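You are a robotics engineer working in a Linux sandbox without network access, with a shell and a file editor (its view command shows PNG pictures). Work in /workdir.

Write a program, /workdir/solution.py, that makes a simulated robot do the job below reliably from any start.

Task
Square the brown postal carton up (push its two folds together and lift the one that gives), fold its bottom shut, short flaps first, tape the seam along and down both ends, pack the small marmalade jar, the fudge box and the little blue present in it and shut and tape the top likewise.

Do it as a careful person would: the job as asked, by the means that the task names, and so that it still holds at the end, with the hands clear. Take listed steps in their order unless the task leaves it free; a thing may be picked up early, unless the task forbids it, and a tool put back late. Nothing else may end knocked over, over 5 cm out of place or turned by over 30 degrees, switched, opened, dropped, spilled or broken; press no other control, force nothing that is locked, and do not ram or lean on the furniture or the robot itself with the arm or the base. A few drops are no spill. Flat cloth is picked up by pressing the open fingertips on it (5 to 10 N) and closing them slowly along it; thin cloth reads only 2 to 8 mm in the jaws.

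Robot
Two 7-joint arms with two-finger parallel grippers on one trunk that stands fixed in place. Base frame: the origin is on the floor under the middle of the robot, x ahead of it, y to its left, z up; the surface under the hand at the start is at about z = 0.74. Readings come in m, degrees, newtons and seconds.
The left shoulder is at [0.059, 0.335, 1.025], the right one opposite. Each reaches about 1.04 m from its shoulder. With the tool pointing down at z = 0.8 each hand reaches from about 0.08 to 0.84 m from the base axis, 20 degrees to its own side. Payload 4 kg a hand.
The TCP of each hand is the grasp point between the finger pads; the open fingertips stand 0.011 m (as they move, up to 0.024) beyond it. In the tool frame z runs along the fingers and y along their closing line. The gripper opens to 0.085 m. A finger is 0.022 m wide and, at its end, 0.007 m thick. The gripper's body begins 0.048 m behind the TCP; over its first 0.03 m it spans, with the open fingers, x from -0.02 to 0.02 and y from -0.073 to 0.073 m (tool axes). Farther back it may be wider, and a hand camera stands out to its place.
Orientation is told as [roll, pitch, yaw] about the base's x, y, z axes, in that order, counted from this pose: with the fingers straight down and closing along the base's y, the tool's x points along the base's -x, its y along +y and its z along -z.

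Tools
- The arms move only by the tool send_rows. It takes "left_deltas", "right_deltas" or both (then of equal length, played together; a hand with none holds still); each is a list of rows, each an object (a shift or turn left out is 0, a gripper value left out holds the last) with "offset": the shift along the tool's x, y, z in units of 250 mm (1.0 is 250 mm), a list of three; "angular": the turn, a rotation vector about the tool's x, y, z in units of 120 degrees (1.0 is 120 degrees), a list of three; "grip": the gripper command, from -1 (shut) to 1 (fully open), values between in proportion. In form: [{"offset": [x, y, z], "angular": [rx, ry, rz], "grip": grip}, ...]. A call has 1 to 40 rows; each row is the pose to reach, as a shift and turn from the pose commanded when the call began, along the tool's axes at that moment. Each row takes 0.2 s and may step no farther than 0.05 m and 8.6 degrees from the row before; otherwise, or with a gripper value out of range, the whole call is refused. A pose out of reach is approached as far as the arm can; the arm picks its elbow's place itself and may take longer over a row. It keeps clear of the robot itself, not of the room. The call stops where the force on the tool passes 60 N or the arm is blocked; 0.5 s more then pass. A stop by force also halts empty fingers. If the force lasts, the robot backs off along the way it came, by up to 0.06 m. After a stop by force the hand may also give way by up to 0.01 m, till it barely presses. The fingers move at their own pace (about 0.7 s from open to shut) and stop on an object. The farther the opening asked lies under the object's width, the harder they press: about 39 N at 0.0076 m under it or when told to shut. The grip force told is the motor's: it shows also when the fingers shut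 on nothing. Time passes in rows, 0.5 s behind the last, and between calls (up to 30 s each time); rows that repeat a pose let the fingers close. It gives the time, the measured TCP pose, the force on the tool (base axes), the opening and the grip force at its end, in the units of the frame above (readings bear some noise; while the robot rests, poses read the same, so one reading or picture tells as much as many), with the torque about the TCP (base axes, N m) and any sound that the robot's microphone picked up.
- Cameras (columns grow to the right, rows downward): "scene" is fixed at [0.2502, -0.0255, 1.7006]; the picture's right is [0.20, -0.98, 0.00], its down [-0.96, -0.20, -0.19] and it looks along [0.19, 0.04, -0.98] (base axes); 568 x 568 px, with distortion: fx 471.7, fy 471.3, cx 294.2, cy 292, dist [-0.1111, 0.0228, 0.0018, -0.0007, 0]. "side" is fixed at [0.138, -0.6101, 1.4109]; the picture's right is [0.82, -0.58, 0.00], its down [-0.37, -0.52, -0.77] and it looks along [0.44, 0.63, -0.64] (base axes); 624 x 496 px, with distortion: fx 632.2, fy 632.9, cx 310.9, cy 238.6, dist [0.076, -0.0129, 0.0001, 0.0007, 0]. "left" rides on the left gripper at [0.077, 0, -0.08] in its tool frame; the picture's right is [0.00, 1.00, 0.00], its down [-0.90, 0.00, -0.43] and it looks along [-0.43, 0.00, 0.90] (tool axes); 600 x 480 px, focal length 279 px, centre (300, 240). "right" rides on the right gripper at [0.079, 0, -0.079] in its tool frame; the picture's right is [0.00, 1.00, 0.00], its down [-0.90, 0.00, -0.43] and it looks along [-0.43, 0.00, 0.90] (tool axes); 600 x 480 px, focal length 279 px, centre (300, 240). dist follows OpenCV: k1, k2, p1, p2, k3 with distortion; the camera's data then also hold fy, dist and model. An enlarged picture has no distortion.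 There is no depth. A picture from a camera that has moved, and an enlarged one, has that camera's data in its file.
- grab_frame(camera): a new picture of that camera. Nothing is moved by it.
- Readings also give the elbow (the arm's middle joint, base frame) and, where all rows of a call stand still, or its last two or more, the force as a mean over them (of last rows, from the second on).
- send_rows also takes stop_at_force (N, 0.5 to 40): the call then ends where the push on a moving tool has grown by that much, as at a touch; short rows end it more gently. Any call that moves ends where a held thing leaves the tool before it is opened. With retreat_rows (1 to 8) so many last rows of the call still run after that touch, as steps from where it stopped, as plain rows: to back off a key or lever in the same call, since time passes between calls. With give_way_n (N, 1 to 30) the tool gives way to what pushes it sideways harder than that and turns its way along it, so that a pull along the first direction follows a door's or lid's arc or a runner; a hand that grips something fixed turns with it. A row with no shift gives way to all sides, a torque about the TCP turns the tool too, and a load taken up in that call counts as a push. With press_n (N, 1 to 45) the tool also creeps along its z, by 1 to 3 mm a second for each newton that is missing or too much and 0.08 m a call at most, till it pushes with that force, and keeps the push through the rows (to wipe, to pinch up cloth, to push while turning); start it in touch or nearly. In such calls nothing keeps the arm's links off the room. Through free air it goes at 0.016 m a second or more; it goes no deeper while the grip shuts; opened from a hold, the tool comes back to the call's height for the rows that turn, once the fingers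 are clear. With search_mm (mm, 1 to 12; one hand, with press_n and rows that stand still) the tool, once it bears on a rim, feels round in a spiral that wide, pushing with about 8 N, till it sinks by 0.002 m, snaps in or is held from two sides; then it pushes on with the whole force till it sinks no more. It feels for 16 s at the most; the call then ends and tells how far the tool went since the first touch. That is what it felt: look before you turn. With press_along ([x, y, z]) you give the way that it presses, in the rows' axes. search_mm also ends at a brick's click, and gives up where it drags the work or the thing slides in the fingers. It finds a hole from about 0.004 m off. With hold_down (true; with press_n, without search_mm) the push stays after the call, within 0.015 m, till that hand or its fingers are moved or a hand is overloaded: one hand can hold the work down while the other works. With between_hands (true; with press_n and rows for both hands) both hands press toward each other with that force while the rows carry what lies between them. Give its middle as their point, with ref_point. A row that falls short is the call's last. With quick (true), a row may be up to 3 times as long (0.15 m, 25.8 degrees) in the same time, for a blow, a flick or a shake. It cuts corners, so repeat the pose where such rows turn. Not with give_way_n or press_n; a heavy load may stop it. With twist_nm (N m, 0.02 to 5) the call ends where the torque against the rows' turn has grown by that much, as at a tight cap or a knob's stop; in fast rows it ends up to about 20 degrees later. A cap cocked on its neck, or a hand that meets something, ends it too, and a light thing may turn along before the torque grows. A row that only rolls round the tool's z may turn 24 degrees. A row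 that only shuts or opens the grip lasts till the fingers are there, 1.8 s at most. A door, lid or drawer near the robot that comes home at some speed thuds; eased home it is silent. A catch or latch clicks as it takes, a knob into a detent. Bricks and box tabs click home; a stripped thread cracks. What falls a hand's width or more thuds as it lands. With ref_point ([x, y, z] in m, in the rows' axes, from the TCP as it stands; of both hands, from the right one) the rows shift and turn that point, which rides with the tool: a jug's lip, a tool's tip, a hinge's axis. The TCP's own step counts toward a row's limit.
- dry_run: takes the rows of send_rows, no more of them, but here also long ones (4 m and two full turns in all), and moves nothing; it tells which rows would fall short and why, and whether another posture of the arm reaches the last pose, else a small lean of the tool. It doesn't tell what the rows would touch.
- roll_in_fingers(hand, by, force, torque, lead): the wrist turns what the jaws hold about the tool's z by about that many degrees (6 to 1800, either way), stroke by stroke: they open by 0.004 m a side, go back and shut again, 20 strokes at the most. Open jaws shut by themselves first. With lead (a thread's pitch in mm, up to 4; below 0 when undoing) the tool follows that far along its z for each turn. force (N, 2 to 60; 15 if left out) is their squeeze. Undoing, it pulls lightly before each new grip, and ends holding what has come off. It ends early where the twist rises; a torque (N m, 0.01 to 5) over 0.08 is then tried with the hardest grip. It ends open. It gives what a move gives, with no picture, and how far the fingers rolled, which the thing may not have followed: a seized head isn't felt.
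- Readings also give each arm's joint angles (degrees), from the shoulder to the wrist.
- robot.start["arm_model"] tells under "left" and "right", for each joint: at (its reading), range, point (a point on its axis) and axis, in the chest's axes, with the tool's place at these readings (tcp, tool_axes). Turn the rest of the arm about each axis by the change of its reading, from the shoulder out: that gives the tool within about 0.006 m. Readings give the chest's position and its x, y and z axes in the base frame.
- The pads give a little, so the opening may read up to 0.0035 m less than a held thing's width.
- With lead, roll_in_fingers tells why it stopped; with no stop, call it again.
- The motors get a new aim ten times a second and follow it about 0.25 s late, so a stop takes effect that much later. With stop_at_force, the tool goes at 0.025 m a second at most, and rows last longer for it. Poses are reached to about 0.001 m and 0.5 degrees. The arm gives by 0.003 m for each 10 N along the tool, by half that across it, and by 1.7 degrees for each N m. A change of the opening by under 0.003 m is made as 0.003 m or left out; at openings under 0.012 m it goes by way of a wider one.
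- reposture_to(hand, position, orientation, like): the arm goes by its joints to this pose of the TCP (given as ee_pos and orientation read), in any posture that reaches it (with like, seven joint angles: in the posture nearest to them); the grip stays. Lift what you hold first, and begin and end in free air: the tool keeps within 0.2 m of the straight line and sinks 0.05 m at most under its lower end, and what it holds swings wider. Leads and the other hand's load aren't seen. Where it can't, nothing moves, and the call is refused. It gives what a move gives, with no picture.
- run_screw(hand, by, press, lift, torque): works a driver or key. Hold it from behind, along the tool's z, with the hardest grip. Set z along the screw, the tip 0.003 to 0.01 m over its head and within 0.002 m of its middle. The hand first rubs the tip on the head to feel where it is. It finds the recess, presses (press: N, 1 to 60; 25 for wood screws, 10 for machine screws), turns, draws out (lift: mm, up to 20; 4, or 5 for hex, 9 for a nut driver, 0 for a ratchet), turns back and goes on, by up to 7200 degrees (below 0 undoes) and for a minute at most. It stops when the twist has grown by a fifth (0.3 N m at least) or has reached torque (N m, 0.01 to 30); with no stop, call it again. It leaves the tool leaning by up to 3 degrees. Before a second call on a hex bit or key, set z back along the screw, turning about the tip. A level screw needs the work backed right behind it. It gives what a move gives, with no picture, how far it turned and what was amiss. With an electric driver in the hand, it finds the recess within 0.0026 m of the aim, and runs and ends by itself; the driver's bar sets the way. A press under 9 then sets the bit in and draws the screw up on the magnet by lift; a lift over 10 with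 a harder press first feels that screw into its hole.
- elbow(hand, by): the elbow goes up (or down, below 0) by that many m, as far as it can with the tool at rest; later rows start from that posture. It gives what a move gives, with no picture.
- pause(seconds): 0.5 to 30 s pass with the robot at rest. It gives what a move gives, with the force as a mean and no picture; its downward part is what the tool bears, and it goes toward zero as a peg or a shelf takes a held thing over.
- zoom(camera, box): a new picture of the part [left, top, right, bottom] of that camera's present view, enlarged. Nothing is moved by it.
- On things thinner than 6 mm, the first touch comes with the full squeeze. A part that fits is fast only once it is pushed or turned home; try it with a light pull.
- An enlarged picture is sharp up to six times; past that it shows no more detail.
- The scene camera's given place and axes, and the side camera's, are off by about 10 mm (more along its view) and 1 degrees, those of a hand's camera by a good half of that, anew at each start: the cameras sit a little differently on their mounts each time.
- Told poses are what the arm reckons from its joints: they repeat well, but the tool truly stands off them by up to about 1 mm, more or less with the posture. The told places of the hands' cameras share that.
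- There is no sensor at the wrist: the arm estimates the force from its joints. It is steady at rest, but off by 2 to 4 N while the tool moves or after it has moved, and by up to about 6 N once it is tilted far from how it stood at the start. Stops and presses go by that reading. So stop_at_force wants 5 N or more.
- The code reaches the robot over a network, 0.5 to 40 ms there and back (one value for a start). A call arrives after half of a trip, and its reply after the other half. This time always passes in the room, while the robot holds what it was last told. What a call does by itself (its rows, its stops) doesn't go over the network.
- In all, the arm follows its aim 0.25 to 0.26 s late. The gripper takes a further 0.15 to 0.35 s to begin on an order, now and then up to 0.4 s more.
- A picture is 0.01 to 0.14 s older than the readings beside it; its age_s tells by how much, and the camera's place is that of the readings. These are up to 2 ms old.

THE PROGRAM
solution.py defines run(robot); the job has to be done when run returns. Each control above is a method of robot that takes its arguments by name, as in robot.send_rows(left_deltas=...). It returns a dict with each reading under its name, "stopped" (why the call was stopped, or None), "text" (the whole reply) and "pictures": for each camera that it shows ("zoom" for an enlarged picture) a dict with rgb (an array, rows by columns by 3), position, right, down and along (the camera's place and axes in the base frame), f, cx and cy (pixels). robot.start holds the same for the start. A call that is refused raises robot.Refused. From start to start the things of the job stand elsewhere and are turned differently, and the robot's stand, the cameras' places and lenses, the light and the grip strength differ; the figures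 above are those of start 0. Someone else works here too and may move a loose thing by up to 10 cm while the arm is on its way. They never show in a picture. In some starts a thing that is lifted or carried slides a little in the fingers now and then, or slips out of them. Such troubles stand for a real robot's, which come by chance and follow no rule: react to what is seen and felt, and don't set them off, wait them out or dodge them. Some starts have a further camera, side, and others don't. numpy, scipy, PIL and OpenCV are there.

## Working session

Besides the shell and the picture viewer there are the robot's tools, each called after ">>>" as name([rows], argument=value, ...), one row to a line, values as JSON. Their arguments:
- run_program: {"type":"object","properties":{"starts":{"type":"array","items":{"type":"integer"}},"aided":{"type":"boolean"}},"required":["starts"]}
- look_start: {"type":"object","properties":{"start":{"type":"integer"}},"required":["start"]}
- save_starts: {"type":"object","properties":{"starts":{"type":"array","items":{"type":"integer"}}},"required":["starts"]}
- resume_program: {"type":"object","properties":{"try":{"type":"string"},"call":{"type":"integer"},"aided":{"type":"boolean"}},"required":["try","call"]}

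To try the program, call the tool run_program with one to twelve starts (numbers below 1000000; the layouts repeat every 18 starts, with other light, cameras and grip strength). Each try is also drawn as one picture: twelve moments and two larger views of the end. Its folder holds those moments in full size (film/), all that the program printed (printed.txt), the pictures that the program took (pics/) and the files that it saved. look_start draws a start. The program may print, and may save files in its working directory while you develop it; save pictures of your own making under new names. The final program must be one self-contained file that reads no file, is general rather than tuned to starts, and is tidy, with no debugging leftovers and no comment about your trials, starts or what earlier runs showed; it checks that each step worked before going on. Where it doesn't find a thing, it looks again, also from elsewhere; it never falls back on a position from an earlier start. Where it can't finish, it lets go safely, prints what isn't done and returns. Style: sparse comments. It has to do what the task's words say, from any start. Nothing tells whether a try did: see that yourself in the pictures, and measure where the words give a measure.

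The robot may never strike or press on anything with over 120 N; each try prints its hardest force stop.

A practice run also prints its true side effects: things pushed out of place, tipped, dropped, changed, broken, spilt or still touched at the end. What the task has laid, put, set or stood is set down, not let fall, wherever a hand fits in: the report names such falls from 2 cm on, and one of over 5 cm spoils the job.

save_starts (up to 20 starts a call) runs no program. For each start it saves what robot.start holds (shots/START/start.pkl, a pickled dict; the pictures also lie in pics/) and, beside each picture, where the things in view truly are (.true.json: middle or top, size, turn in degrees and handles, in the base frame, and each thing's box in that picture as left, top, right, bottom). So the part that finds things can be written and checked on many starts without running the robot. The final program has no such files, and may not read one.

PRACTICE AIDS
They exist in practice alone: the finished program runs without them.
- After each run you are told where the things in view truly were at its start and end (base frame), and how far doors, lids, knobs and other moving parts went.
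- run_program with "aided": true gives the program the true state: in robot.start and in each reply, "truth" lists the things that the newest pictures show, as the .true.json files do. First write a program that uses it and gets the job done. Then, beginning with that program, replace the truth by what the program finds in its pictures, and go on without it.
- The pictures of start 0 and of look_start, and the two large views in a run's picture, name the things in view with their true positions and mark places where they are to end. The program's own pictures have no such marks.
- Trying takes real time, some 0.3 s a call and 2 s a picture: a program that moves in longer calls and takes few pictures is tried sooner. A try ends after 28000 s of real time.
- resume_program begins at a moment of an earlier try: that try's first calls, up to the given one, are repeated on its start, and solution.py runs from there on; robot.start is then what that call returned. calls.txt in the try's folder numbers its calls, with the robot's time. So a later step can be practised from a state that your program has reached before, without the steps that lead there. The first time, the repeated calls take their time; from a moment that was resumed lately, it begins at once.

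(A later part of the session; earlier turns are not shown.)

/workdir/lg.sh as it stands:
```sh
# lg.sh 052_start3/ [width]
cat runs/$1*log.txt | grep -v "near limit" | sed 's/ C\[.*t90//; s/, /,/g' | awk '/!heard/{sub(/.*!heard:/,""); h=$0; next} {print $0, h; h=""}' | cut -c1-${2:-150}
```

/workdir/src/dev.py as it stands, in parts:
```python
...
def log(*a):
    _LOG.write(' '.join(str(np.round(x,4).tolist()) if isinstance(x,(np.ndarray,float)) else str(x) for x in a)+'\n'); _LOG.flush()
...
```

```bash
cd /workdir && cat > sm.sh <<'P'
# sm.sh run : short summary of the logs
for d in runs/$1*; do echo "### $d"; bash lg.sh $(basename $d)/ 110 | grep -E "spot|SLIP|STOP|taped|jar at|survey|jam|reach|thud|leaflet|felt|placed|fit .* 0\.[0-6]" | grep -v "force on the tool changed" | sed 's/survey \([0-9.]*\).*/survey \1/; s/  */ /g' | tr '\n' '|'; echo; grep -c snap $d/log.txt; done
P
sed -i 's#runs/$1\*/log.txt#runs/$1*log.txt#' lg.sh; sed -i 's/^# lg.sh.*/# lg.sh 052_start3\/ [width]/' lg.sh; bash sm.sh 054
```

```text
### runs/054_start2
survey 0.9477|leaflet [0.629,-0.27,16.0] 0.80030155 | #17 fit [0.444,-0.272] [21.5,88.3,0.0] 0.66 err [0.7 2.4] yaw -69.0 shear 88 |felt 0.7396 [0.4,1.7,-0.1] | #28 fit [0.433,-0.163] [11.5,6.0,0.2] 0.95 err [1.3 0.6] yaw -78.0 shear 6 | #38 fit [0.436,-0.175] [11.7,-0.6,1.3] 0.85 err [1. 0.1] yaw -168.0 shear 0 | #72 spot gun [0.427,-0.62] -9 score 0.76 ease 62 err [ 2.2 -1. ] 1 | #75 spot gun [0.427,-0.622] -9 score 0.47 ease 0 err [ 2.5 -2.9] 1 | #116 spot gun [0.428,-0.622] -10 score 0.76 ease 63 err [ 2. -1.2] 0 | #119 fit [0.439,-0.174] [11.7,-0.9,84.4] 0.91 err [1.4 0.6] yaw -168.0 shear -0 |taped [1.0,1.0,1.0,1.0] | #129 fit [0.439,-0.174] [11.7,-0.9,85.3] 0.89 err [1.4 0.6] yaw -168.0 shear -0 | #149 fit [0.437,-0.175] [12.1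,0.3,1.3] 0.91 err [1.1 0.3] yaw 12.0 shear -0 | #151 spot jar [0.43,0.035] -2 score 0.86 ease 70 err [-0.2 -0.7] -0 | #154 spot jar [0.43,0.037] 43 score 0.88 ease 0 err [-0.6 -2.7] -0 |#159 placed -0.0011 FL[-1,-1,2] FR[0,-2,-3] |jar at [-0.0376,0.0011,-0.0] 0.9106599 | #168 fit [0.437,-0.175] [12.0,0.2,1.6] 0.88 err [1.3 0.2] yaw 12.0 shear -0 | #170 spot fudge box [0.415,0.112] 16 score 0.77 ease 70 err [-1.9 0.6] -0 | #173 spot fudge box [0.415,0.112] -165 score 0.56 ease 0 err [-1.9 0.6] -1 |#179 placed -0.0021 FL[0,-1,0] FR[-1,-3,-1] | #188 spot present [0.398,0.19] 10 score 0.77 ease 67 err [-2.9 0.1] -1 | #191 spot present [0.398,0.19] -170 score 0.75 ease 0 err [-2.9 0.1] -1 |#197 placed -0.0006 FL[0,2,4] FR[1,-2,-1] | #204 fit [0.437,-0.175] [12.0,0.2,-0.1] 0.93 err [1.5 0.2] yaw 12.0 shear -0 |jar at [-0.038,0.0014,-0.0] 0.90604085 |jar at [-0.0074,0.0011,-0.0] 0.90799856 | #217 fit [0.437,-0.175] [11.9,0.1,0.0] 0.88 err [1.1 0.1] yaw 12.0 shear -0 | #227 fit [0.437,-0.175] [12.0,0.4,-0.1] 0.97 err [1.7 0.2] yaw 12.0 shear -0 ltf=84 rtf=85 | #235 fit [0.437,-0.175] [11.6,0.2,53.1] 1.00 err [1.3 0.6] yaw 12.0 shear -0 btf=52 ftf=52 ltf=87 rtf=87 | #251 spot gun [0.428,-0.622] -10 score 0.77 ease 63 err [ 2. -1.2] 0 | #254 spot gun [0.428,-0.624] -10 score 0.45 ease 0 err [ 2.3 -3.2] 0 | #295 spot gun [0.43,-0.625] -9 score 0.76 ease 63 err [ 1.5 -1.7] 1 | #299 fit [0.44,-0.179] [11.3,-0.1,81.3] 0.97 err [1.3 0.4] yaw 12.0 shear -0 |taped [0.9103000164031982,1.0,1.0,1.0] | #308 fit [0.44,-0.178] [11.3,-0.0,81.6] 0.97 err [1.4 0.5] yaw 12.0 shear -0 |
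2
### runs/054_start3
survey 0.9555|leaflet [0.638,-0.198,-14.0] 0.76569724 |felt 0.739 [-0.1,0.7,1.5] | #27 fit [0.433,-0.163] [12.1,4.3,0.4] 0.96 err [1.1 0.6] yaw -78.0 shear 4 | #37 fit [0.436,-0.175] [11.8,-0.8,0.4] 0.89 err [1.5 0.2] yaw -168.0 shear -1 | #55 fit [0.437,-0.173] [12.3,-0.2,52.3] 0.93 err [1.1 0.5] yaw -168.0 shear 0 bbf=52 fbf=52 lbf=87 rbf=87 | #71 spot gun [0.374,-0.673] 15 score 0.75 ease 70 err [-0.8 0.2] 0 | #74 spot gun [0.376,-0.674] 15 score 0.42 ease 0 err [ 0.4 -0.8] 0 | #116 spot gun [0.374,-0.674] 15 score 0.75 ease 70 err [-0.6 0.7] 0 |taped [1.0,1.0,1.0,1.0] | #151 spot jar [0.333,0.063] -2 score 0.86 ease 68 err [-0.9 -1.1] -0 | #154 spot jar [0.331,0.062] -138 score 0.84 ease 0 err [-0.6 1.1] -0 |#159 placed 0.0047 FL[-1,0,-1] FR[1,2,-1] |jar at [-0.0345,-0.001,-0.0] 0.9049105 | #170 spot fudge box [0.401,0.106] -54 score 0.75 ease 49 err [ 0.2 -1.4] 0 | #173 spot fudge box [0.401,0.104] -54 score 0.51 ease 0 err [-1.4 -0.2] 0 |#178 placed -0.0007 FL[-4,3,6] FR[1,2,-1] | #188 spot present [0.469,0.148] -60 score 0.81 ease 66 err [-1.2 -1.9] 0 | #191 spot present [0.469,0.148] 120 score 0.78 ease 0 err [-1.2 -1.9] 0 |#196 placed 0.0029 FL[-2,0,1] FR[1,0,-1] |jar at [-0.0345,-0.001,-0.0] 0.9080747 |jar at [-0.0091,-0.0016,-0.0] 0.89657974 | #250 spot gun [0.374,-0.674] 15 score 0.74 ease 70 err [-1.1 0.8] 0 | #253 spot gun [0.376,-0.675] 15 score 0.42 ease 0 err [ 0.6 -0.7] 0 |SLIP gun thud STOP ght hand): the held thing left the tool; the commanded pose is n| #291 spot gun [0.529,-0.448] 165 score 0.14 ease 49 err [100.8 67.5] 23 | #294 !right hand out of reach,approached as far as the arm can:row 22 (row 22: joint 6 at its end (1 is at| #296 spot gun [0.641,-0.469] 141 score 0.32 ease 7 err [-0.9 15.1] -1 | #297 !right hand out of reach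,approached as far as the arm can:row 4 (row 4: joint 6 at its end (1 is at t| #300 !right hand out of reach,approached as far as the arm can:row 23 (row 23: joint 6 at its end (1 is at| #302 spot gun [0.641,-0.47] 141 score 0.32 ease 2 err [-1.2 15.4] -1 | #303 !right hand out of reach,approached as far as the arm can:row 4 (row 4: joint 6 at its end (1 is at t| #307 spot gun [0.641,-0.469] 142 score 0.31 ease 18 err [-0.7 15.5] -0 | #308 !right hand out of reach,approached as far as the arm can:row 4 (row 4: joint 6 at its end (1 is at t|
2
### runs/054_start7
survey 0.9963|leaflet [0.665,-0.27,-1.0] 0.8053443 |felt 0.7393 [2.3,-1.6,-0.3] | #27 fit [0.431,-0.164] [11.9,5.1,1.2] 0.99 err [ 0.3 -0.2] yaw -78.0 shear 6 | #37 fit [0.436,-0.175] [12.6,0.8,-0.8] 0.90 err [ 0.2 -0.3] yaw -168.0 shear 0 | #47 fit [0.437,-0.175] [13.1,1.9,-0.8] 0.96 err [ 0.4 -0.1] yaw -167.0 shear 1 lbf=85 rbf=86 | #55 fit [0.437,-0.175] [13.6,0.7,51.3] 0.96 err [ 0.1 -0.9] yaw -167.0 shear 0 bbf=52 fbf=52 lbf=87 rbf=88 | #61 spot gun [0.397,-0.626] 1 score 0.79 ease 64 err [0. 1.] 1 | #64 spot gun [0.398,-0.628] 1 score 0.43 ease 0 err [ 1. -1.] 1 | #102 spot gun [0.397,-0.626] 1 score 0.78 ease 65 err [0.4 0.1] 0 |taped [1.0,1.0,1.0,1.0] | #125 fit [0.437,-0.174] [12.4,0.4,1.7] 0.92 err [ 0.6 -0. ] yaw 103.0 shear -0 | #135 fit [0.436,-0.175] [12.3,0.9,0.0] 0.94 err [ 0.6 -0.1] yaw 12.0 shear -0 | #137 spot jar [0.358,0.056] -2 score 0.86 ease 70 err [0.5 1. ] -0 | #140 spot jar [0.357,0.058] 87 score 0.87 ease 0 err [ 0.9 -1.2] 0 |#145 placed 0.0042 FL[3,-1,-2] FR[-1,1,0] |jar at [-0.0358,-0.0006,-0.0] 0.8830877 | #154 fit [0.436,-0.175] [12.2,0.7,-0.1] 0.95 err [ 0.1 -0.3] yaw 12.0 shear -0 | #156 spot fudge box [0.337,0.132] 19 score 0.73 ease 70 err [-0.6 2.3] 0 | #159 spot fudge box [0.335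,0.132] -161 score 0.56 ease 0 err [1.3 1.7] 0 |#165 placed -0.0017 FL[0,0,0] FR[1,0,3] | #172 fit [0.436,-0.176] [12.4,0.8,-1.1] 0.96 err [ 0.3 -1.1] yaw 12.0 shear -0 | #174 spot present [0.314,0.209] 14 score 0.79 ease 68 err [0.3 2.4] -0 | #177 spot present [0.313,0.209] -166 score 0.78 ease 0 err [1.2 2.1] -0 |#183 placed -0.0001 FL[3,-4,4] FR[1,0,4] | #190 fit [0.436,-0.176] [12.2,0.8,-2.0] 0.98 err [ 0.6 -0.2] yaw 12.0 shear -0 |jar at [-0.0347,-0.0003,-0.0] 0.86239624 |jar at [-0.0086,0.0,-0.0] 0.88232857 | #203 fit [0.436,-0.176] [12.2,0.8,-1.9] 0.99 err [ 0.6 -0.1] yaw 12.0 shear -0 | #221 fit [0.436,-0.176] [12.3,0.6,51.3] 0.99 err [ 0.5 -0.2] yaw 12.0 shear -0 btf=52 ftf=52 ltf=88 rtf=88 | #227 spot gun [0.396,-0.626] 1 score 0.77 ease 65 err [-0.6 0.4] 0 | #230 spot gun [0.398,-0.628] 1 score 0.44 ease 0 err [ 1.3 -1.6] 0 | #266 spot gun [0.396,-0.626] 2 score 0.80 ease 65 err [-0.1 -0.6] 1 | #270 fit [0.439,-0.177] [12.4,0.5,79.0] 0.98 err [ 0.6 -0.7] yaw 12.0 shear -0 |taped [0.9998000264167786,1.0,1.0,1.0] | #279 fit [0.439,-0.177] [12.2,0.4,78.8] 0.98 err [ 0.5 -0.6] yaw 12.0 shear -0 |
2
```

```bash
cd /workdir && wc -l src/*.py && cat go.sh && cat sm.sh && cat lg.sh
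```

```text
   334 src/base.py
   304 src/base_v2.py
    90 src/dev.py
   632 src/job.py
   243 src/job_v1.py
   561 src/job_v2.py
    33 src/old13.py
    35 src/old25.py
    33 src/old30.py
   226 src/see.py
     2 src/x1.py
  2493 total
# go.sh [state.pkl|-] [number of steps]
python3 - "$@" <<'P'
import sys,base64
a=sys.argv[1:]+['-','99'][len(sys.argv)-1:]
open('src/x1.py','w').write('STATE=%r\nUPTO=%s\n'%(base64.b64encode(open(a[0],'rb').read()) if a[0]!='-' else None,a[1]))
P
cat src/base.py src/see.py src/job.py src/dev.py src/x1.py > solution.py
# sm.sh run : short summary of the logs
for d in runs/$1*; do echo "### $d"; bash lg.sh $(basename $d)/ 110 | grep -E "spot|SLIP|STOP|taped|jar at|survey|jam|reach|thud|leaflet|felt|placed|fit .* 0\.[0-6]" | grep -v "force on the tool changed" | sed 's/survey \([0-9.]*\).*/survey \1/; s/  */ /g' | tr '\n' '|'; echo; grep -c snap $d/log.txt; done
# lg.sh 052_start3/ [width]
cat runs/$1*log.txt | grep -v "near limit" | sed 's/ C\[.*t90//; s/, /,/g' | awk '/!heard/{sub(/.*!heard:/,""); h=$0; next} {print $0, h; h=""}' | cut -c1-${2:-150}
```

```bash
cd /workdir && cat src/base.py
```

```text
import re
from contextlib import suppress

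import cv2
import numpy as np
from scipy.optimize import least_squares
from scipy.spatial.transform import Rotation as Rot

X, Y, Z = np.eye(3)
DOWN = np.diag([-1.0, 1.0, -1.0])
HANDS = ("left", "right")
SIDE = {"left": 1, "right": -1}
OPEN = 0.085

# The carton's inner length and width, wall height, flap length and board thickness.
LENGTH, WIDTH, HEIGHT, FLAP, BOARD = 0.21, 0.15, 0.111, 0.0755, 0.0035


class Trouble(Exception):
    pass


class Slipped(Trouble):
    pass


class OutOfReach(Trouble):
    pass


def vec(*a):
    return np.array(a, float)


def unit(v):
    return np.asarray(v, float) / np.linalg.norm(v)


def sin(deg):
    return np.sin(np.radians(deg))


def cos(deg):
    return np.cos(np.radians(deg))


def turn(axis, deg):
    return Rot.from_rotvec(unit(axis) * np.radians(deg)).as_matrix()


def pose(p=(0, 0, 0), R=np.eye(3)):
    T = np.eye(4)
    T[:3, :3], T[:3, 3] = R, p
    return T


def flat(x, y, z, yaw):
    return pose((x, y, z), turn(Z, yaw))


def yaw_of(T):
    return np.degrees(np.arctan2(T[1, 0], T[0, 0]))


def wrap(deg, period=360):
    return (deg + period / 2) % period - period / 2


def inv(T):
    return np.linalg.inv(T)


def apply(T, P):
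    return np.asarray(P, float) @ T[:3, :3].T + T[:3, 3]


def shifted(T, d):
    return pose(T[:3, 3] + d, T[:3, :3])


def about(point, axis, deg):
    R = turn(axis, deg)
    return pose(point - R @ point, R)


def blend(A, B, t):
    w = Rot.from_matrix(B[:3, :3] @ A[:3, :3].T).as_rotvec()
    return pose(A[:3, 3] + t * (B[:3, 3] - A[:3, 3]), Rot.from_rotvec(w * t).as_matrix() @ A[:3, :3])


def gap(A, B):
    return (np.linalg.norm(A[:3, 3] - B[:3, 3]),
            np.degrees(Rot.from_matrix(B[:3, :3] @ A[:3, :3].T).magnitude()))


def near(A, B, distance, deg):
    return bool(np.all(np.less(gap(A, B), (distance, deg))))


def axes(z, x):
    z = unit(z)
    x = unit(x - z * (x @ z))
    return np.c_[x, np.cross(z, x), z]


def tip_length(opening):
    return np.sqrt(0.0575 ** 2 - (opening / 2 - 0.0057) ** 2) - 0.033


def tip_at(point, R, opening, edge=0):
    """The TCP pose that puts the fingertips' middle (or their edge at tool x = edge * 11 mm) at the point."""
    return pose(np.asarray(point, float) - R @ vec(0.011 * edge, 0, tip_length(opening)), R)


def inward(hand, tilt, camera):
    """Fingers down and tilted toward the other hand, with the camera on the outer (1) or inner (-1) side."""
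    s = SIDE[hand]
    return turn(X, -s * tilt) @ axes(-Z, s * camera * Y)


def both(make):
    return {h: make(h, SIDE[h]) for h in HANDS}


def chain(keys):
    keys = list(keys)
    return {h: [k[h] for k in keys] for h in keys[0]}


class Arm:
    """Kinematics of one arm, to foresee which poses and wrist turns are within its joints' ranges."""

    def __init__(self, start, hand):
        model = start["arm_model"][hand]
        chest = pose(start["chest position"], np.array(start["chest axes"]).T)
        self.at, self.range = np.array(model["at"]), np.array(model["range"])
        self.range[1, 0] = -10  # leaning farther back, the shoulder flips over
        self.points = apply(chest, model["point"])
        self.axes = np.array([unit(a) for a in model["axis"]]) @ chest[:3, :3].T
        self.tool = chest @ pose(model["tcp"], axes(model["tool_axes"][2], np.array(model["tool_axes"][0])))
        self.shoulder = self.points[1]
        self.wrist = apply(inv(self.tool), self.points[5])

    def forward(self, q):
        T, points, axes_ = np.eye(4), [], []
        turns = Rot.from_rotvec(self.axes * np.radians(q - self.at)[:, None]).as_matrix()
        for p, a, R in zip(self.points, self.axes, turns):
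            points.append(apply(T, p))
            axes_.append(T[:3, :3] @ a)
            T = T @ pose(p - R @ p, R)
        T = T @ self.tool
        return T, np.r_[np.cross(axes_, T[:3, 3] - points).T, 0.3 * np.array(axes_).T]

    def follow(self, q, path, elbow=None):
        """The joint angles along a path of close poses, the third tending to the elbow's, and the worst miss."""
        q, out, miss = np.array(q, float), [], 0.0
        for goal in path:
            for i in range(5):
                T, J = self.forward(q)
                e = np.r_[goal[:3, 3] - T[:3, 3], 0.3 * Rot.from_matrix(goal[:3, :3] @ T[:3, :3].T).as_rotvec()]
                drift = np.radians(np.clip((elbow or 0) - q[2], -5, 5)) * np.eye(7)[2] * (i < 2 and elbow is not None)
                q = q + np.degrees(drift + J.T @ np.linalg.solve(J @ J.T + 3e-4 * np.eye(6), e - J @ drift))
            miss = max(miss, np.linalg.norm(e))
            out.append(q)
        return np.array(out), miss

    def posture(self, T, elbow):
        q = vec(0, 25, 0, 90, 0, 65, 0)
        return wrap(self.follow(q, sweep(self.forward(q)[0], T) + [T] * 15, elbow)[0][-1])

    def margin(self, q):
        return np.min(np.minimum(q - self.range[:, 0], self.range[:, 1] - q))

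    def within_reach(self, T):
        """The pose, shifted level toward or away from the shoulder as far as the arm needs."""
        d = apply(T, self.wrist) - self.shoulder
        r = np.hypot(d[0], d[1])
        least, most = (np.sqrt(max(k ** 2 - d[2] ** 2, 0.03)) for k in (0.27, 0.71))
        return shifted(T, vec(d[0], d[1], 0) * (np.clip(r, least, most) / r - 1))


def reading(reply, hand):
    R = Rot.from_euler("xyz", reply[hand + "_orientation"], degrees=True).as_matrix() @ DOWN
    return pose(reply[hand + "_ee_pos"], R)


def sweep(A, B, extra=0):
    """Poses from A to B that swing the fingers the short way and roll by so many extra degrees."""
    swings = [Rot.align_vectors([T[:3, 2]], [-Z])[0] for T in (A, B)]
    r0, r1 = (yaw_of(s.as_matrix().T @ T[:3, :3] @ DOWN) for s, T in zip(swings, (A, B)))
    s0, s1 = (s.as_rotvec() for s in swings)
    roll = wrap(r1 - r0) + extra
    n = int(max(np.hypot(roll, np.degrees(np.linalg.norm(s1 - s0))) / 7, gap(A, B)[0] / 0.04)) + 1
    return [pose(A[:3, 3] + t * (B[:3, 3] - A[:3, 3]),
                 Rot.from_rotvec(s0 + t * (s1 - s0)).as_matrix() @ turn(Z, r0 + t * roll) @ DOWN)
            for t in np.linspace(0, 1, n + 1)[1:]]


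class Bot:
    def __init__(self, robot):
        self.robot = robot
        self.last = robot.start
        self.cmd = {h: self.measured(h) for h in HANDS}
        self.holding = {}
        self.heard = ""
        self.arms = {h: Arm(robot.start, h) for h in HANDS}

    def measured(self, h):
        return reading(self.last, h)

    def force(self, h):
        return np.array(self.last[h + "_wrist_force"])

    def opening(self, h):
        return self.last[h + "_opening"]

    def tip(self, h, edge=0):
        return apply(self.measured(h), (0.011 * edge, 0, tip_length(self.opening(h))))

    def rows(self, h, path, grip=None):
        back = inv(self.cmd[h])
        out = []
        for T in path:
            D = back @ T
            row = {"offset": (D[:3, 3] / 0.25).tolist(),
                   "angular": (np.degrees(Rot.from_matrix(D[:3, :3]).as_rotvec()) / 120).tolist()}
            if grip is not None:
                row["grip"] = float(np.clip(grip / OPEN * 2 - 1, -1, 1))
            out.append(row)
        return out

    def subdivide(self, ways, step, deg):
        paths = {h: [] for h in ways}
        at = dict(self.cmd)
        for goals in zip(*ways.values()):
            gaps = [gap(at[h], T) for h, T in zip(ways, goals)]
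            n = max(1, int(np.ceil(max(max(d / step, a / deg) for d, a in gaps) - 1e-6)))
            for h, T in zip(ways, goals):
                paths[h] += [blend(at[h], T, (i + 1) / n) for i in range(n)]
                at[h] = T
        return paths

    def move(self, ways, step=0.04, deg=8.0, grip=None, **options):
        """Takes each hand through its poses, in step with the other. Returns why it was stopped, if it was."""
        ways = {h: [w] if isinstance(w, np.ndarray) else list(w) for h, w in ways.items()}
        misses = 0
        for _ in range(60):
            paths = self.subdivide(ways, step, deg)
            total = len(next(iter(paths.values())))
            n = 1
            while n < min(total, 40) and all(gap(self.cmd[h], paths[h][n])[1] < 170 for h in ways):
                n += 1
            self.last = self.robot.send_rows(
                **{h + "_deltas": self.rows(h, paths[h][:n], grip) for h in ways}, **options)
            self.heard += self.last.get("heard", "") + " "
            short = next((self.last[key] for key in self.last if "out of reach" in key), None)
            why = self.last["stopped"]
            for h in ways:
                self.cmd[h] = self.measured(h) if why or short else paths[h][n - 1]
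            self.check_hold()
            if why:
                if "left the tool" not in why:
                    return why
                row = re.search(r"row (\d+)", why)
                n = min(int(row.group(1)), n) - 1 if row else n - 1
            elif short:
                n = int(re.search(r"row (\d+)", short).group(1))
                misses += 1
                if n == total or misses > 3:
                    raise OutOfReach("a pose is out of reach: " + short)
            elif n == total:
                return None
            ways = {h: paths[h][n:] for h in ways}
        return "the move was interrupted again and again"

    def check_hold(self):
        for h, (name, width) in self.holding.items():
            if self.opening(h) < width - 0.0035:
                del self.holding[h]
                raise Slipped(f"the {name} slipped out of the fingers")

    def go(self, ways, step=0.04, **options):
        why = self.move(ways, step, **options)
        if why:
            raise Trouble(why)

    def grip(self, hands, opening):
        return self.move({h: [self.cmd[h]] * 2 for h in hands}, grip=opening)

    def route(self, h, goal, height):
        """Up to the height, across and down, with the wrist rolling the way that it can. Also how well it fits."""
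        arm = self.arms[h]
        a, b = (arm.within_reach(shifted(T, Z * (height - T[2, 3]))) if height > T[2, 3] else T
                for T in (self.cmd[h], goal))
        best = None
        for extra in (0, 360, -360):
            parts = [sweep(self.cmd[h], a), sweep(a, b, extra), sweep(b, goal)]
            parts[1][:-1] = map(arm.within_reach, parts[1][:-1])
            q, miss = arm.follow(self.last[h + "_joint angles"], sum(parts, []))
            fit = min(arm.margin(q[-1]), arm.margin(q) + 10) - 1000 * miss
            if best is None or fit > best[0]:
                best = fit, parts
            if abs(q[-1, 6]) < 180:
                break
        return best

    def travel(self, goals, height=0.0, grip=None):
        routes = {h: self.route(h, T, height)[1] for h, T in goals.items()}
        ways = {h: [] for h in goals}
        for k in range(3):
            n = max(len(parts[k]) for parts in routes.values())
            for h, parts in routes.items():
                ways[h] += [parts[k][int(np.ceil((i + 1) * len(parts[k]) / n)) - 1] for i in range(n)]
        self.go(ways, 0.048, deg=8.5, grip=grip)

    def pause(self, seconds):
        self.last = self.robot.pause(seconds=seconds)

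    def reposture(self, h, T, elbow):
        self.last = self.robot.reposture_to(
            hand=h, position=T[:3, 3].tolist(), like=self.arms[h].posture(T, elbow).tolist(),
            orientation=Rot.from_matrix(T[:3, :3] @ turn(Y, 1e-3) @ DOWN).as_euler("xyz", degrees=True).tolist())
        self.cmd[h] = self.measured(h) if self.last["stopped"] else T
        self.check_hold()
        if self.last["stopped"]:
            raise Trouble(self.last["stopped"])

    def fly(self, goals, height=0.0, elbows=None):
        """Takes open hands to poses in free air, by the joints where rows fall short or leave the elbow elsewhere."""
        with suppress(OutOfReach):
            self.travel(goals, height, OPEN)
        for h, T in goals.items():
            if not near(self.cmd[h], T, 0.01, 3) or elbows and abs(self.last[h + "_joint angles"][2] - elbows[h]) > 15:
                self.reposture(h, T, elbows[h] if elbows else 0)
```

```bash
cd /workdir && cat src/see.py
```

```text
def ramp(a, low, high):
    return np.clip((a - low) / (high - low), 0, 1).astype(np.float32)


def sample(image, uv):
    return cv2.remap(image, uv.astype(np.float32), None, cv2.INTER_LINEAR)


def corners(*ranges):
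    return np.array(np.meshgrid(*ranges, indexing="ij"), float).reshape(len(ranges), -1).T


def grid(half, step):
    g = np.arange(-round(half / step), round(half / step) + 1) * step
    return np.dstack(np.meshgrid(g, g, [0.0], indexing="ij"))


class Camera:
    """A hand's camera: its colour cast, taken from the table, and how it sits off its told place."""

    def __init__(self, picture):
        px = cv2.GaussianBlur(picture["rgb"].astype(np.float32), (0, 0), 1)[:300].reshape(-1, 3)
        px = px[px.min(1) >= np.percentile(px.min(1), 60)]
        px = px[px.max(1) <= max(245, np.percentile(px.max(1), 10))]
        self.white = np.median(px / px.mean(1, keepdims=True), 0)
        self.offset = np.eye(4)


class View:
    def __init__(self, reply, hand, camera):
        p = reply["pictures"][hand]
        self.camera = camera
        self.told = pose(p["position"], np.c_[p["right"], p["down"], p["along"]])
        self.f, self.middle = p["f"], vec(p["cx"], p["cy"])
        raw = cv2.GaussianBlur(p["rgb"].astype(np.float32), (0, 0), 0.7)
        self.rgb = raw / camera.white
        r, g, b = cv2.split(self.rgb)
        light = r + g + b + 30
        red, yellow = (r - g) / light, (g - b) / light
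        around = cv2.morphologyEx(light, cv2.MORPH_CLOSE, np.ones((5, 5), np.uint8))
        gold = ramp(yellow - np.maximum(red, 0), 0.03, 0.07)
        pale = ramp(np.hypot(red, yellow), 0.06, 0.04) * ramp(light / np.percentile(light, 90), 0.35, 0.45)
        glare = ramp(raw[..., 1], 235, 250)
        self.maps = {"brown": ramp(np.minimum(red, yellow), 0.022, 0.045) * ramp(np.maximum(red, yellow), 0.13, 0.11),
                     "red": ramp(red - np.maximum(2 * yellow, 0), 0.035, 0.07), "blue": ramp(-yellow, 0.045, 0.08),
                     "hub": ramp((g - b) / (np.percentile(g - b, 90) + 1), 0.55, 0.3), "gold": gold, "lid": np.maximum(gold, glare),
                     "pale": np.maximum(pale, glare), "warm": ramp(np.minimum(red, yellow), 0.012, 0.025), "line": ramp(1 - light / around, 0.04, 0.14)}
        self.clear = np.ones(light.shape, np.float32)
        w = reply[hand + "_opening"] / 2
        for s in (1, -1):
            for part in (corners((-0.011, 0.011), (s * w, s * (w + 0.009)), (tip_length(2 * w), -0.03)),
                         np.r_[corners((-0.016, 0.016), (s * w, s * (w + 0.02)), [-0.025]),
                               corners((-0.02, 0.02), (0, s * 0.073), [-0.062])]):
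                hull = cv2.convexHull(self.project(apply(reading(reply, hand), part)).astype(np.int32))
                cv2.fillConvexPoly(self.clear, hull, 0)
        self.clear = cv2.erode(self.clear, np.ones((31, 31), np.uint8))

    def frame(self):
        return self.told @ self.camera.offset

    def project(self, P):
        Q = apply(inv(self.frame()), P)
        return self.f * Q[..., :2] / np.maximum(Q[..., 2:], 0.01) + self.middle

    def outline(self, parts, colour, reach):
        """Points on the convex parts' joint outline (as weights of corners), its normals, and the edge found there."""
        uv = self.project(parts).astype(np.float32)
        filled = np.zeros(self.clear.shape, np.float32)
        weights, normals, eye = [], [], np.eye(uv.size // 2).reshape(*uv.shape[:2], -1)
        for k, points in enumerate(uv):
            hull = cv2.convexHull(points, returnPoints=False).ravel()
            cv2.fillConvexPoly(filled, (16 * points[hull]).astype(np.int32), 1, shift=4)
            for i, j in zip(hull, np.roll(hull, -1)):
                d = points[j] - points[i]
                for t in np.linspace(0, 1, int(min(np.hypot(*d) / 6, 60)) + 1)[1:-1]:
                    weights.append((1 - t) * eye[k, i] + t * eye[k, j])
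                    normals.append(unit((d[1], -d[0])))
        weights, normals = np.array(weights), np.array(normals)
        at = weights @ uv.reshape(-1, 2)
        steps = np.arange(-reach - 4, reach + 5)
        lines = at[:, None] + steps[:, None] * normals[:, None]
        keep = (sample(filled, lines)[:, reach + 6] < 0.5) & (sample(self.clear, lines).min(1) > 0.5)
        rise = cv2.filter2D(sample(self.maps[colour], lines), -1, vec(1, 1, 1, 0, -1, -1, -1)[None] / 3)
        best = np.argmax((rise - 0.2 * abs(steps) / reach)[:, 4:-4], 1) - reach
        slope = np.linalg.norm(np.gradient(sample(self.rgb, lines), axis=1), axis=2) ** 4 + 1e-6
        slope *= abs(steps - best[:, None]) <= 3
        found = at + (slope @ steps / slope.sum(1))[:, None] * normals
        seen = keep & (rise[:, 4:-4].max(1) > 0.4)
        return weights[seen], normals[seen], found[seen], keep.sum()


def carton_boards(shear, upper, lower):
    """The corners of the twelve boards about the middle; upper and lower are the (long, short) flaps' angles."""
    a, b = LENGTH / 2 * X, WIDTH / 2 * vec(sin(shear), cos(shear), 0)
    ring, boards = [-a - b, a - b, a + b, b - a], []
    for k in range(4):
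        p, q = ring[k], ring[(k + 1) % 4]
        along, half, height = unit(q - p), np.linalg.norm(q - p) / 2, HEIGHT / 2 - k % 2 * BOARD
        wall = pose((p + q) / 2, axes(Z, along)) @ pose(-BOARD / 2 * Y)
        boards.append(apply(wall, corners((-half, half), (-BOARD / 2, BOARD / 2), (-height, height))))
        for s, angles in ((1, upper), (-1, lower)):
            flap = corners((BOARD - half, half - BOARD), (-BOARD / 2, BOARD / 2), (0, s * FLAP))
            boards.append(apply(wall @ pose(s * height * Z, turn(X, -s * angles[k % 2])), flap))
    return np.array(boards)


def carton_at(F, lying, shear, long, short, lower):
    """The carton's boards resting on the level frame, with the upper (or near) flaps at the long and short angles."""
    roll = -90 if shear > 80 else shear
    boards = carton_boards(shear, (long, short), (lower, lower))
    if lying:
        boards = boards @ (turn(Y, -90) @ turn(Z, roll)).T
    return apply(F, boards - Z * boards[..., 2].min())


def fit_outline(views, colour, model, guess, spread, reaches=(20, 10, 5, 3)):
    """Fits the model's numbers to the views. Also returns the share of its outline that lies on the colour's edge."""
    x = np.zeros(len(guess))
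    for reach in reaches:
        edges = [v.outline(model(guess + x * spread), colour, reach) for v in views]

        def misses(x):
            P = model(guess + x * spread).reshape(-1, 3)
            return np.concatenate([np.sum((v.project(w @ P) - found) * n, 1) for v, (w, n, found, _) in zip(views, edges)])

        def costs(x):
            e = misses(x) / (reach / 4)
            return np.r_[np.sign(e) * np.sqrt(np.log1p(e * e)), x]

        x = least_squares(costs, x, max_nfev=8).x
    return guess + x * spread, np.sum(abs(misses(x)) < 2) / max(sum(e[3] for e in edges), 40)


def search_carton(views, F, shape):
    """The frame around F at which most of the carton is seen brown."""
    boards = carton_at(np.eye(4), **shape).reshape(-1, 3)
    inner = boards.mean(0) + 0.88 * (boards - boards.mean(0))
    shifts = np.arange(-0.14, 0.141, 0.01)
    frames = [F @ flat(x, y, 0, yaw) for x, y, yaw in corners(shifts, shifts, range(-42, 43, 6))]
    P = np.array([apply(T, inner) for T in frames])
    brown = sum(sample(0.6 + v.clear * (v.maps["brown"] - 0.6), v.project(P)).mean(1) for v in views)
    return frames[brown.argmax()]


def find_leaflet(views, table):
    """The frame at the foot of the leaflet that leans behind the work, x into its face, known by its eight drawings."""
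    columns = np.arange(-1.5, 2) * 0.102
    drawn = corners([0], np.r_[columns - 0.028, columns + 0.028], (0.052, 0.096, 0.2))
    blank = np.r_[corners([0], np.linspace(-0.2, 0.2, 9), (0.02, 0.135)), corners([0], (-0.26, -0.21, 0.21, 0.26), (0.05, 0.09))]

    def share(frames, points):
        P = points @ frames[:, :3, :3].transpose(0, 2, 1) + frames[:, None, :3, 3]
        sums = sum(sample(np.dstack([v.clear * v.maps["warm"], v.clear]), v.project(P)).sum(1) for v in views)
        return sums[:, 0] / (sums[:, 1] + 10)

    best = vec(0.68, -0.17, 0)
    for step in (vec(0.015, 0.02, 3), vec(0.003, 0.004, 1)):
        places = best + step * corners(*[range(-11, 12)] * 3)
        frames = np.array([flat(x, y, table, yaw) for x, y, yaw in places]) @ pose(R=turn(Y, 27))
        score = share(frames, drawn) - 2 * share(frames, blank)
        best = places[score.argmax()]
    log("leaflet", best, score.max())
    return frames[score.argmax()] if score.max() > 0.4 else None


def from_above(views, colour, middle, half, step):
    """A colour's map on the level plane through the middle, by preference from the steepest view."""
    P = grid(half, step) + middle
    total = weight = 0
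    for v in views:
        uv, d = v.project(P), v.frame()[:3, 3] - P
        w = sample(v.clear, uv) * (d[..., 2] / np.linalg.norm(d, axis=2)) ** 8
        total, weight = total + w * sample(v.maps[colour], uv), weight + w
    return (total / (weight + 1e-9)).astype(np.float32)


def oblong(P, x, y):
    return np.maximum(abs(P[..., 0]) - x, abs(P[..., 1]) - y)


def disc(P, r):
    return np.hypot(P[..., 0], P[..., 1]) - r


# How things look from above: their radius, the turn that repeats them, and (colour, height, shape) patches.
LOOKS = {
    "carton": (0.25, 180, [("brown", 0.008, lambda P: oblong(P, 0.131, 0.178))]),
    "gun": (0.16, 360, [("red", 0.054, lambda P: disc(P - (0.059, 0.025, 0), 0.036)),
                        ("line", 0.054, lambda P: abs(disc(P - (0.059, 0.025, 0), 0.037)) - 0.001),
                        ("red", 0.045, lambda P: oblong(P - (-0.063, 0, 0), 0.064, 0.011))]),
    "jar": (0.04, 1, [("lid", 0.06, lambda P: disc(P, 0.026)),
                      ("gold", 0.06, lambda P: abs(disc(P, 0.014)) - 0.012)]),
    "fudge box": (0.065, 180, [("pale", 0.036, lambda P: oblong(P, 0.045, 0.024)),
                               ("line", 0.036, lambda P: abs(oblong(P, 0.041, 0.02)) - 0.001)]),
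    "present": (0.065, 180, [("blue", 0.039, lambda P: oblong(abs(P) - (0.0245, 0.015, 0), 0.018, 0.011))]),
}
FOUND = 0.33


def match(views, name, middle, span, step, yaws):
    """The level frame within span of the middle at which the thing's looks fit best, and how well."""
    radius, _, patches = LOOKS[name]
    scores, spot = 0, grid(radius, step)
    for colour, height, shape in patches:
        image = from_above(views, colour, middle + height * Z, radius + span, step)
        layers = []
        for yaw in yaws:
            d = shape(spot @ turn(Z, yaw))
            inside = ramp(d, step / 2, -step / 2)
            beside = ramp(d, 0.004 + 2 * step, 0.004) - inside
            layers.append(cv2.matchTemplate(image, inside / inside.sum() - beside / beside.sum(), cv2.TM_CCORR))
        scores = scores + np.array(layers) / len(patches)
    peak = np.unravel_index(scores.argmax(), scores.shape)
    good = np.argwhere(scores > scores.max() - 0.015)
    k, i, j = good[abs(good - peak).max(1) <= 6].mean(0)
    x, y = middle[:2] + (vec(i, j) - (scores.shape[1] - 1) / 2) * step
    return flat(x, y, middle[2], np.interp(k, range(len(yaws)), yaws)), scores.max()


def find(views, name, middle, span):
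    radius, period, _ = LOOKS[name]
    step = 0.005 if name == "carton" else 0.002
    T, _ = match(views, name, middle, span, step, np.arange(-period / 2, period / 2, 4))
    return match(views, name, T[:3, 3], 4 * step, step / 2, yaw_of(T) + np.arange(-5, 6))
```

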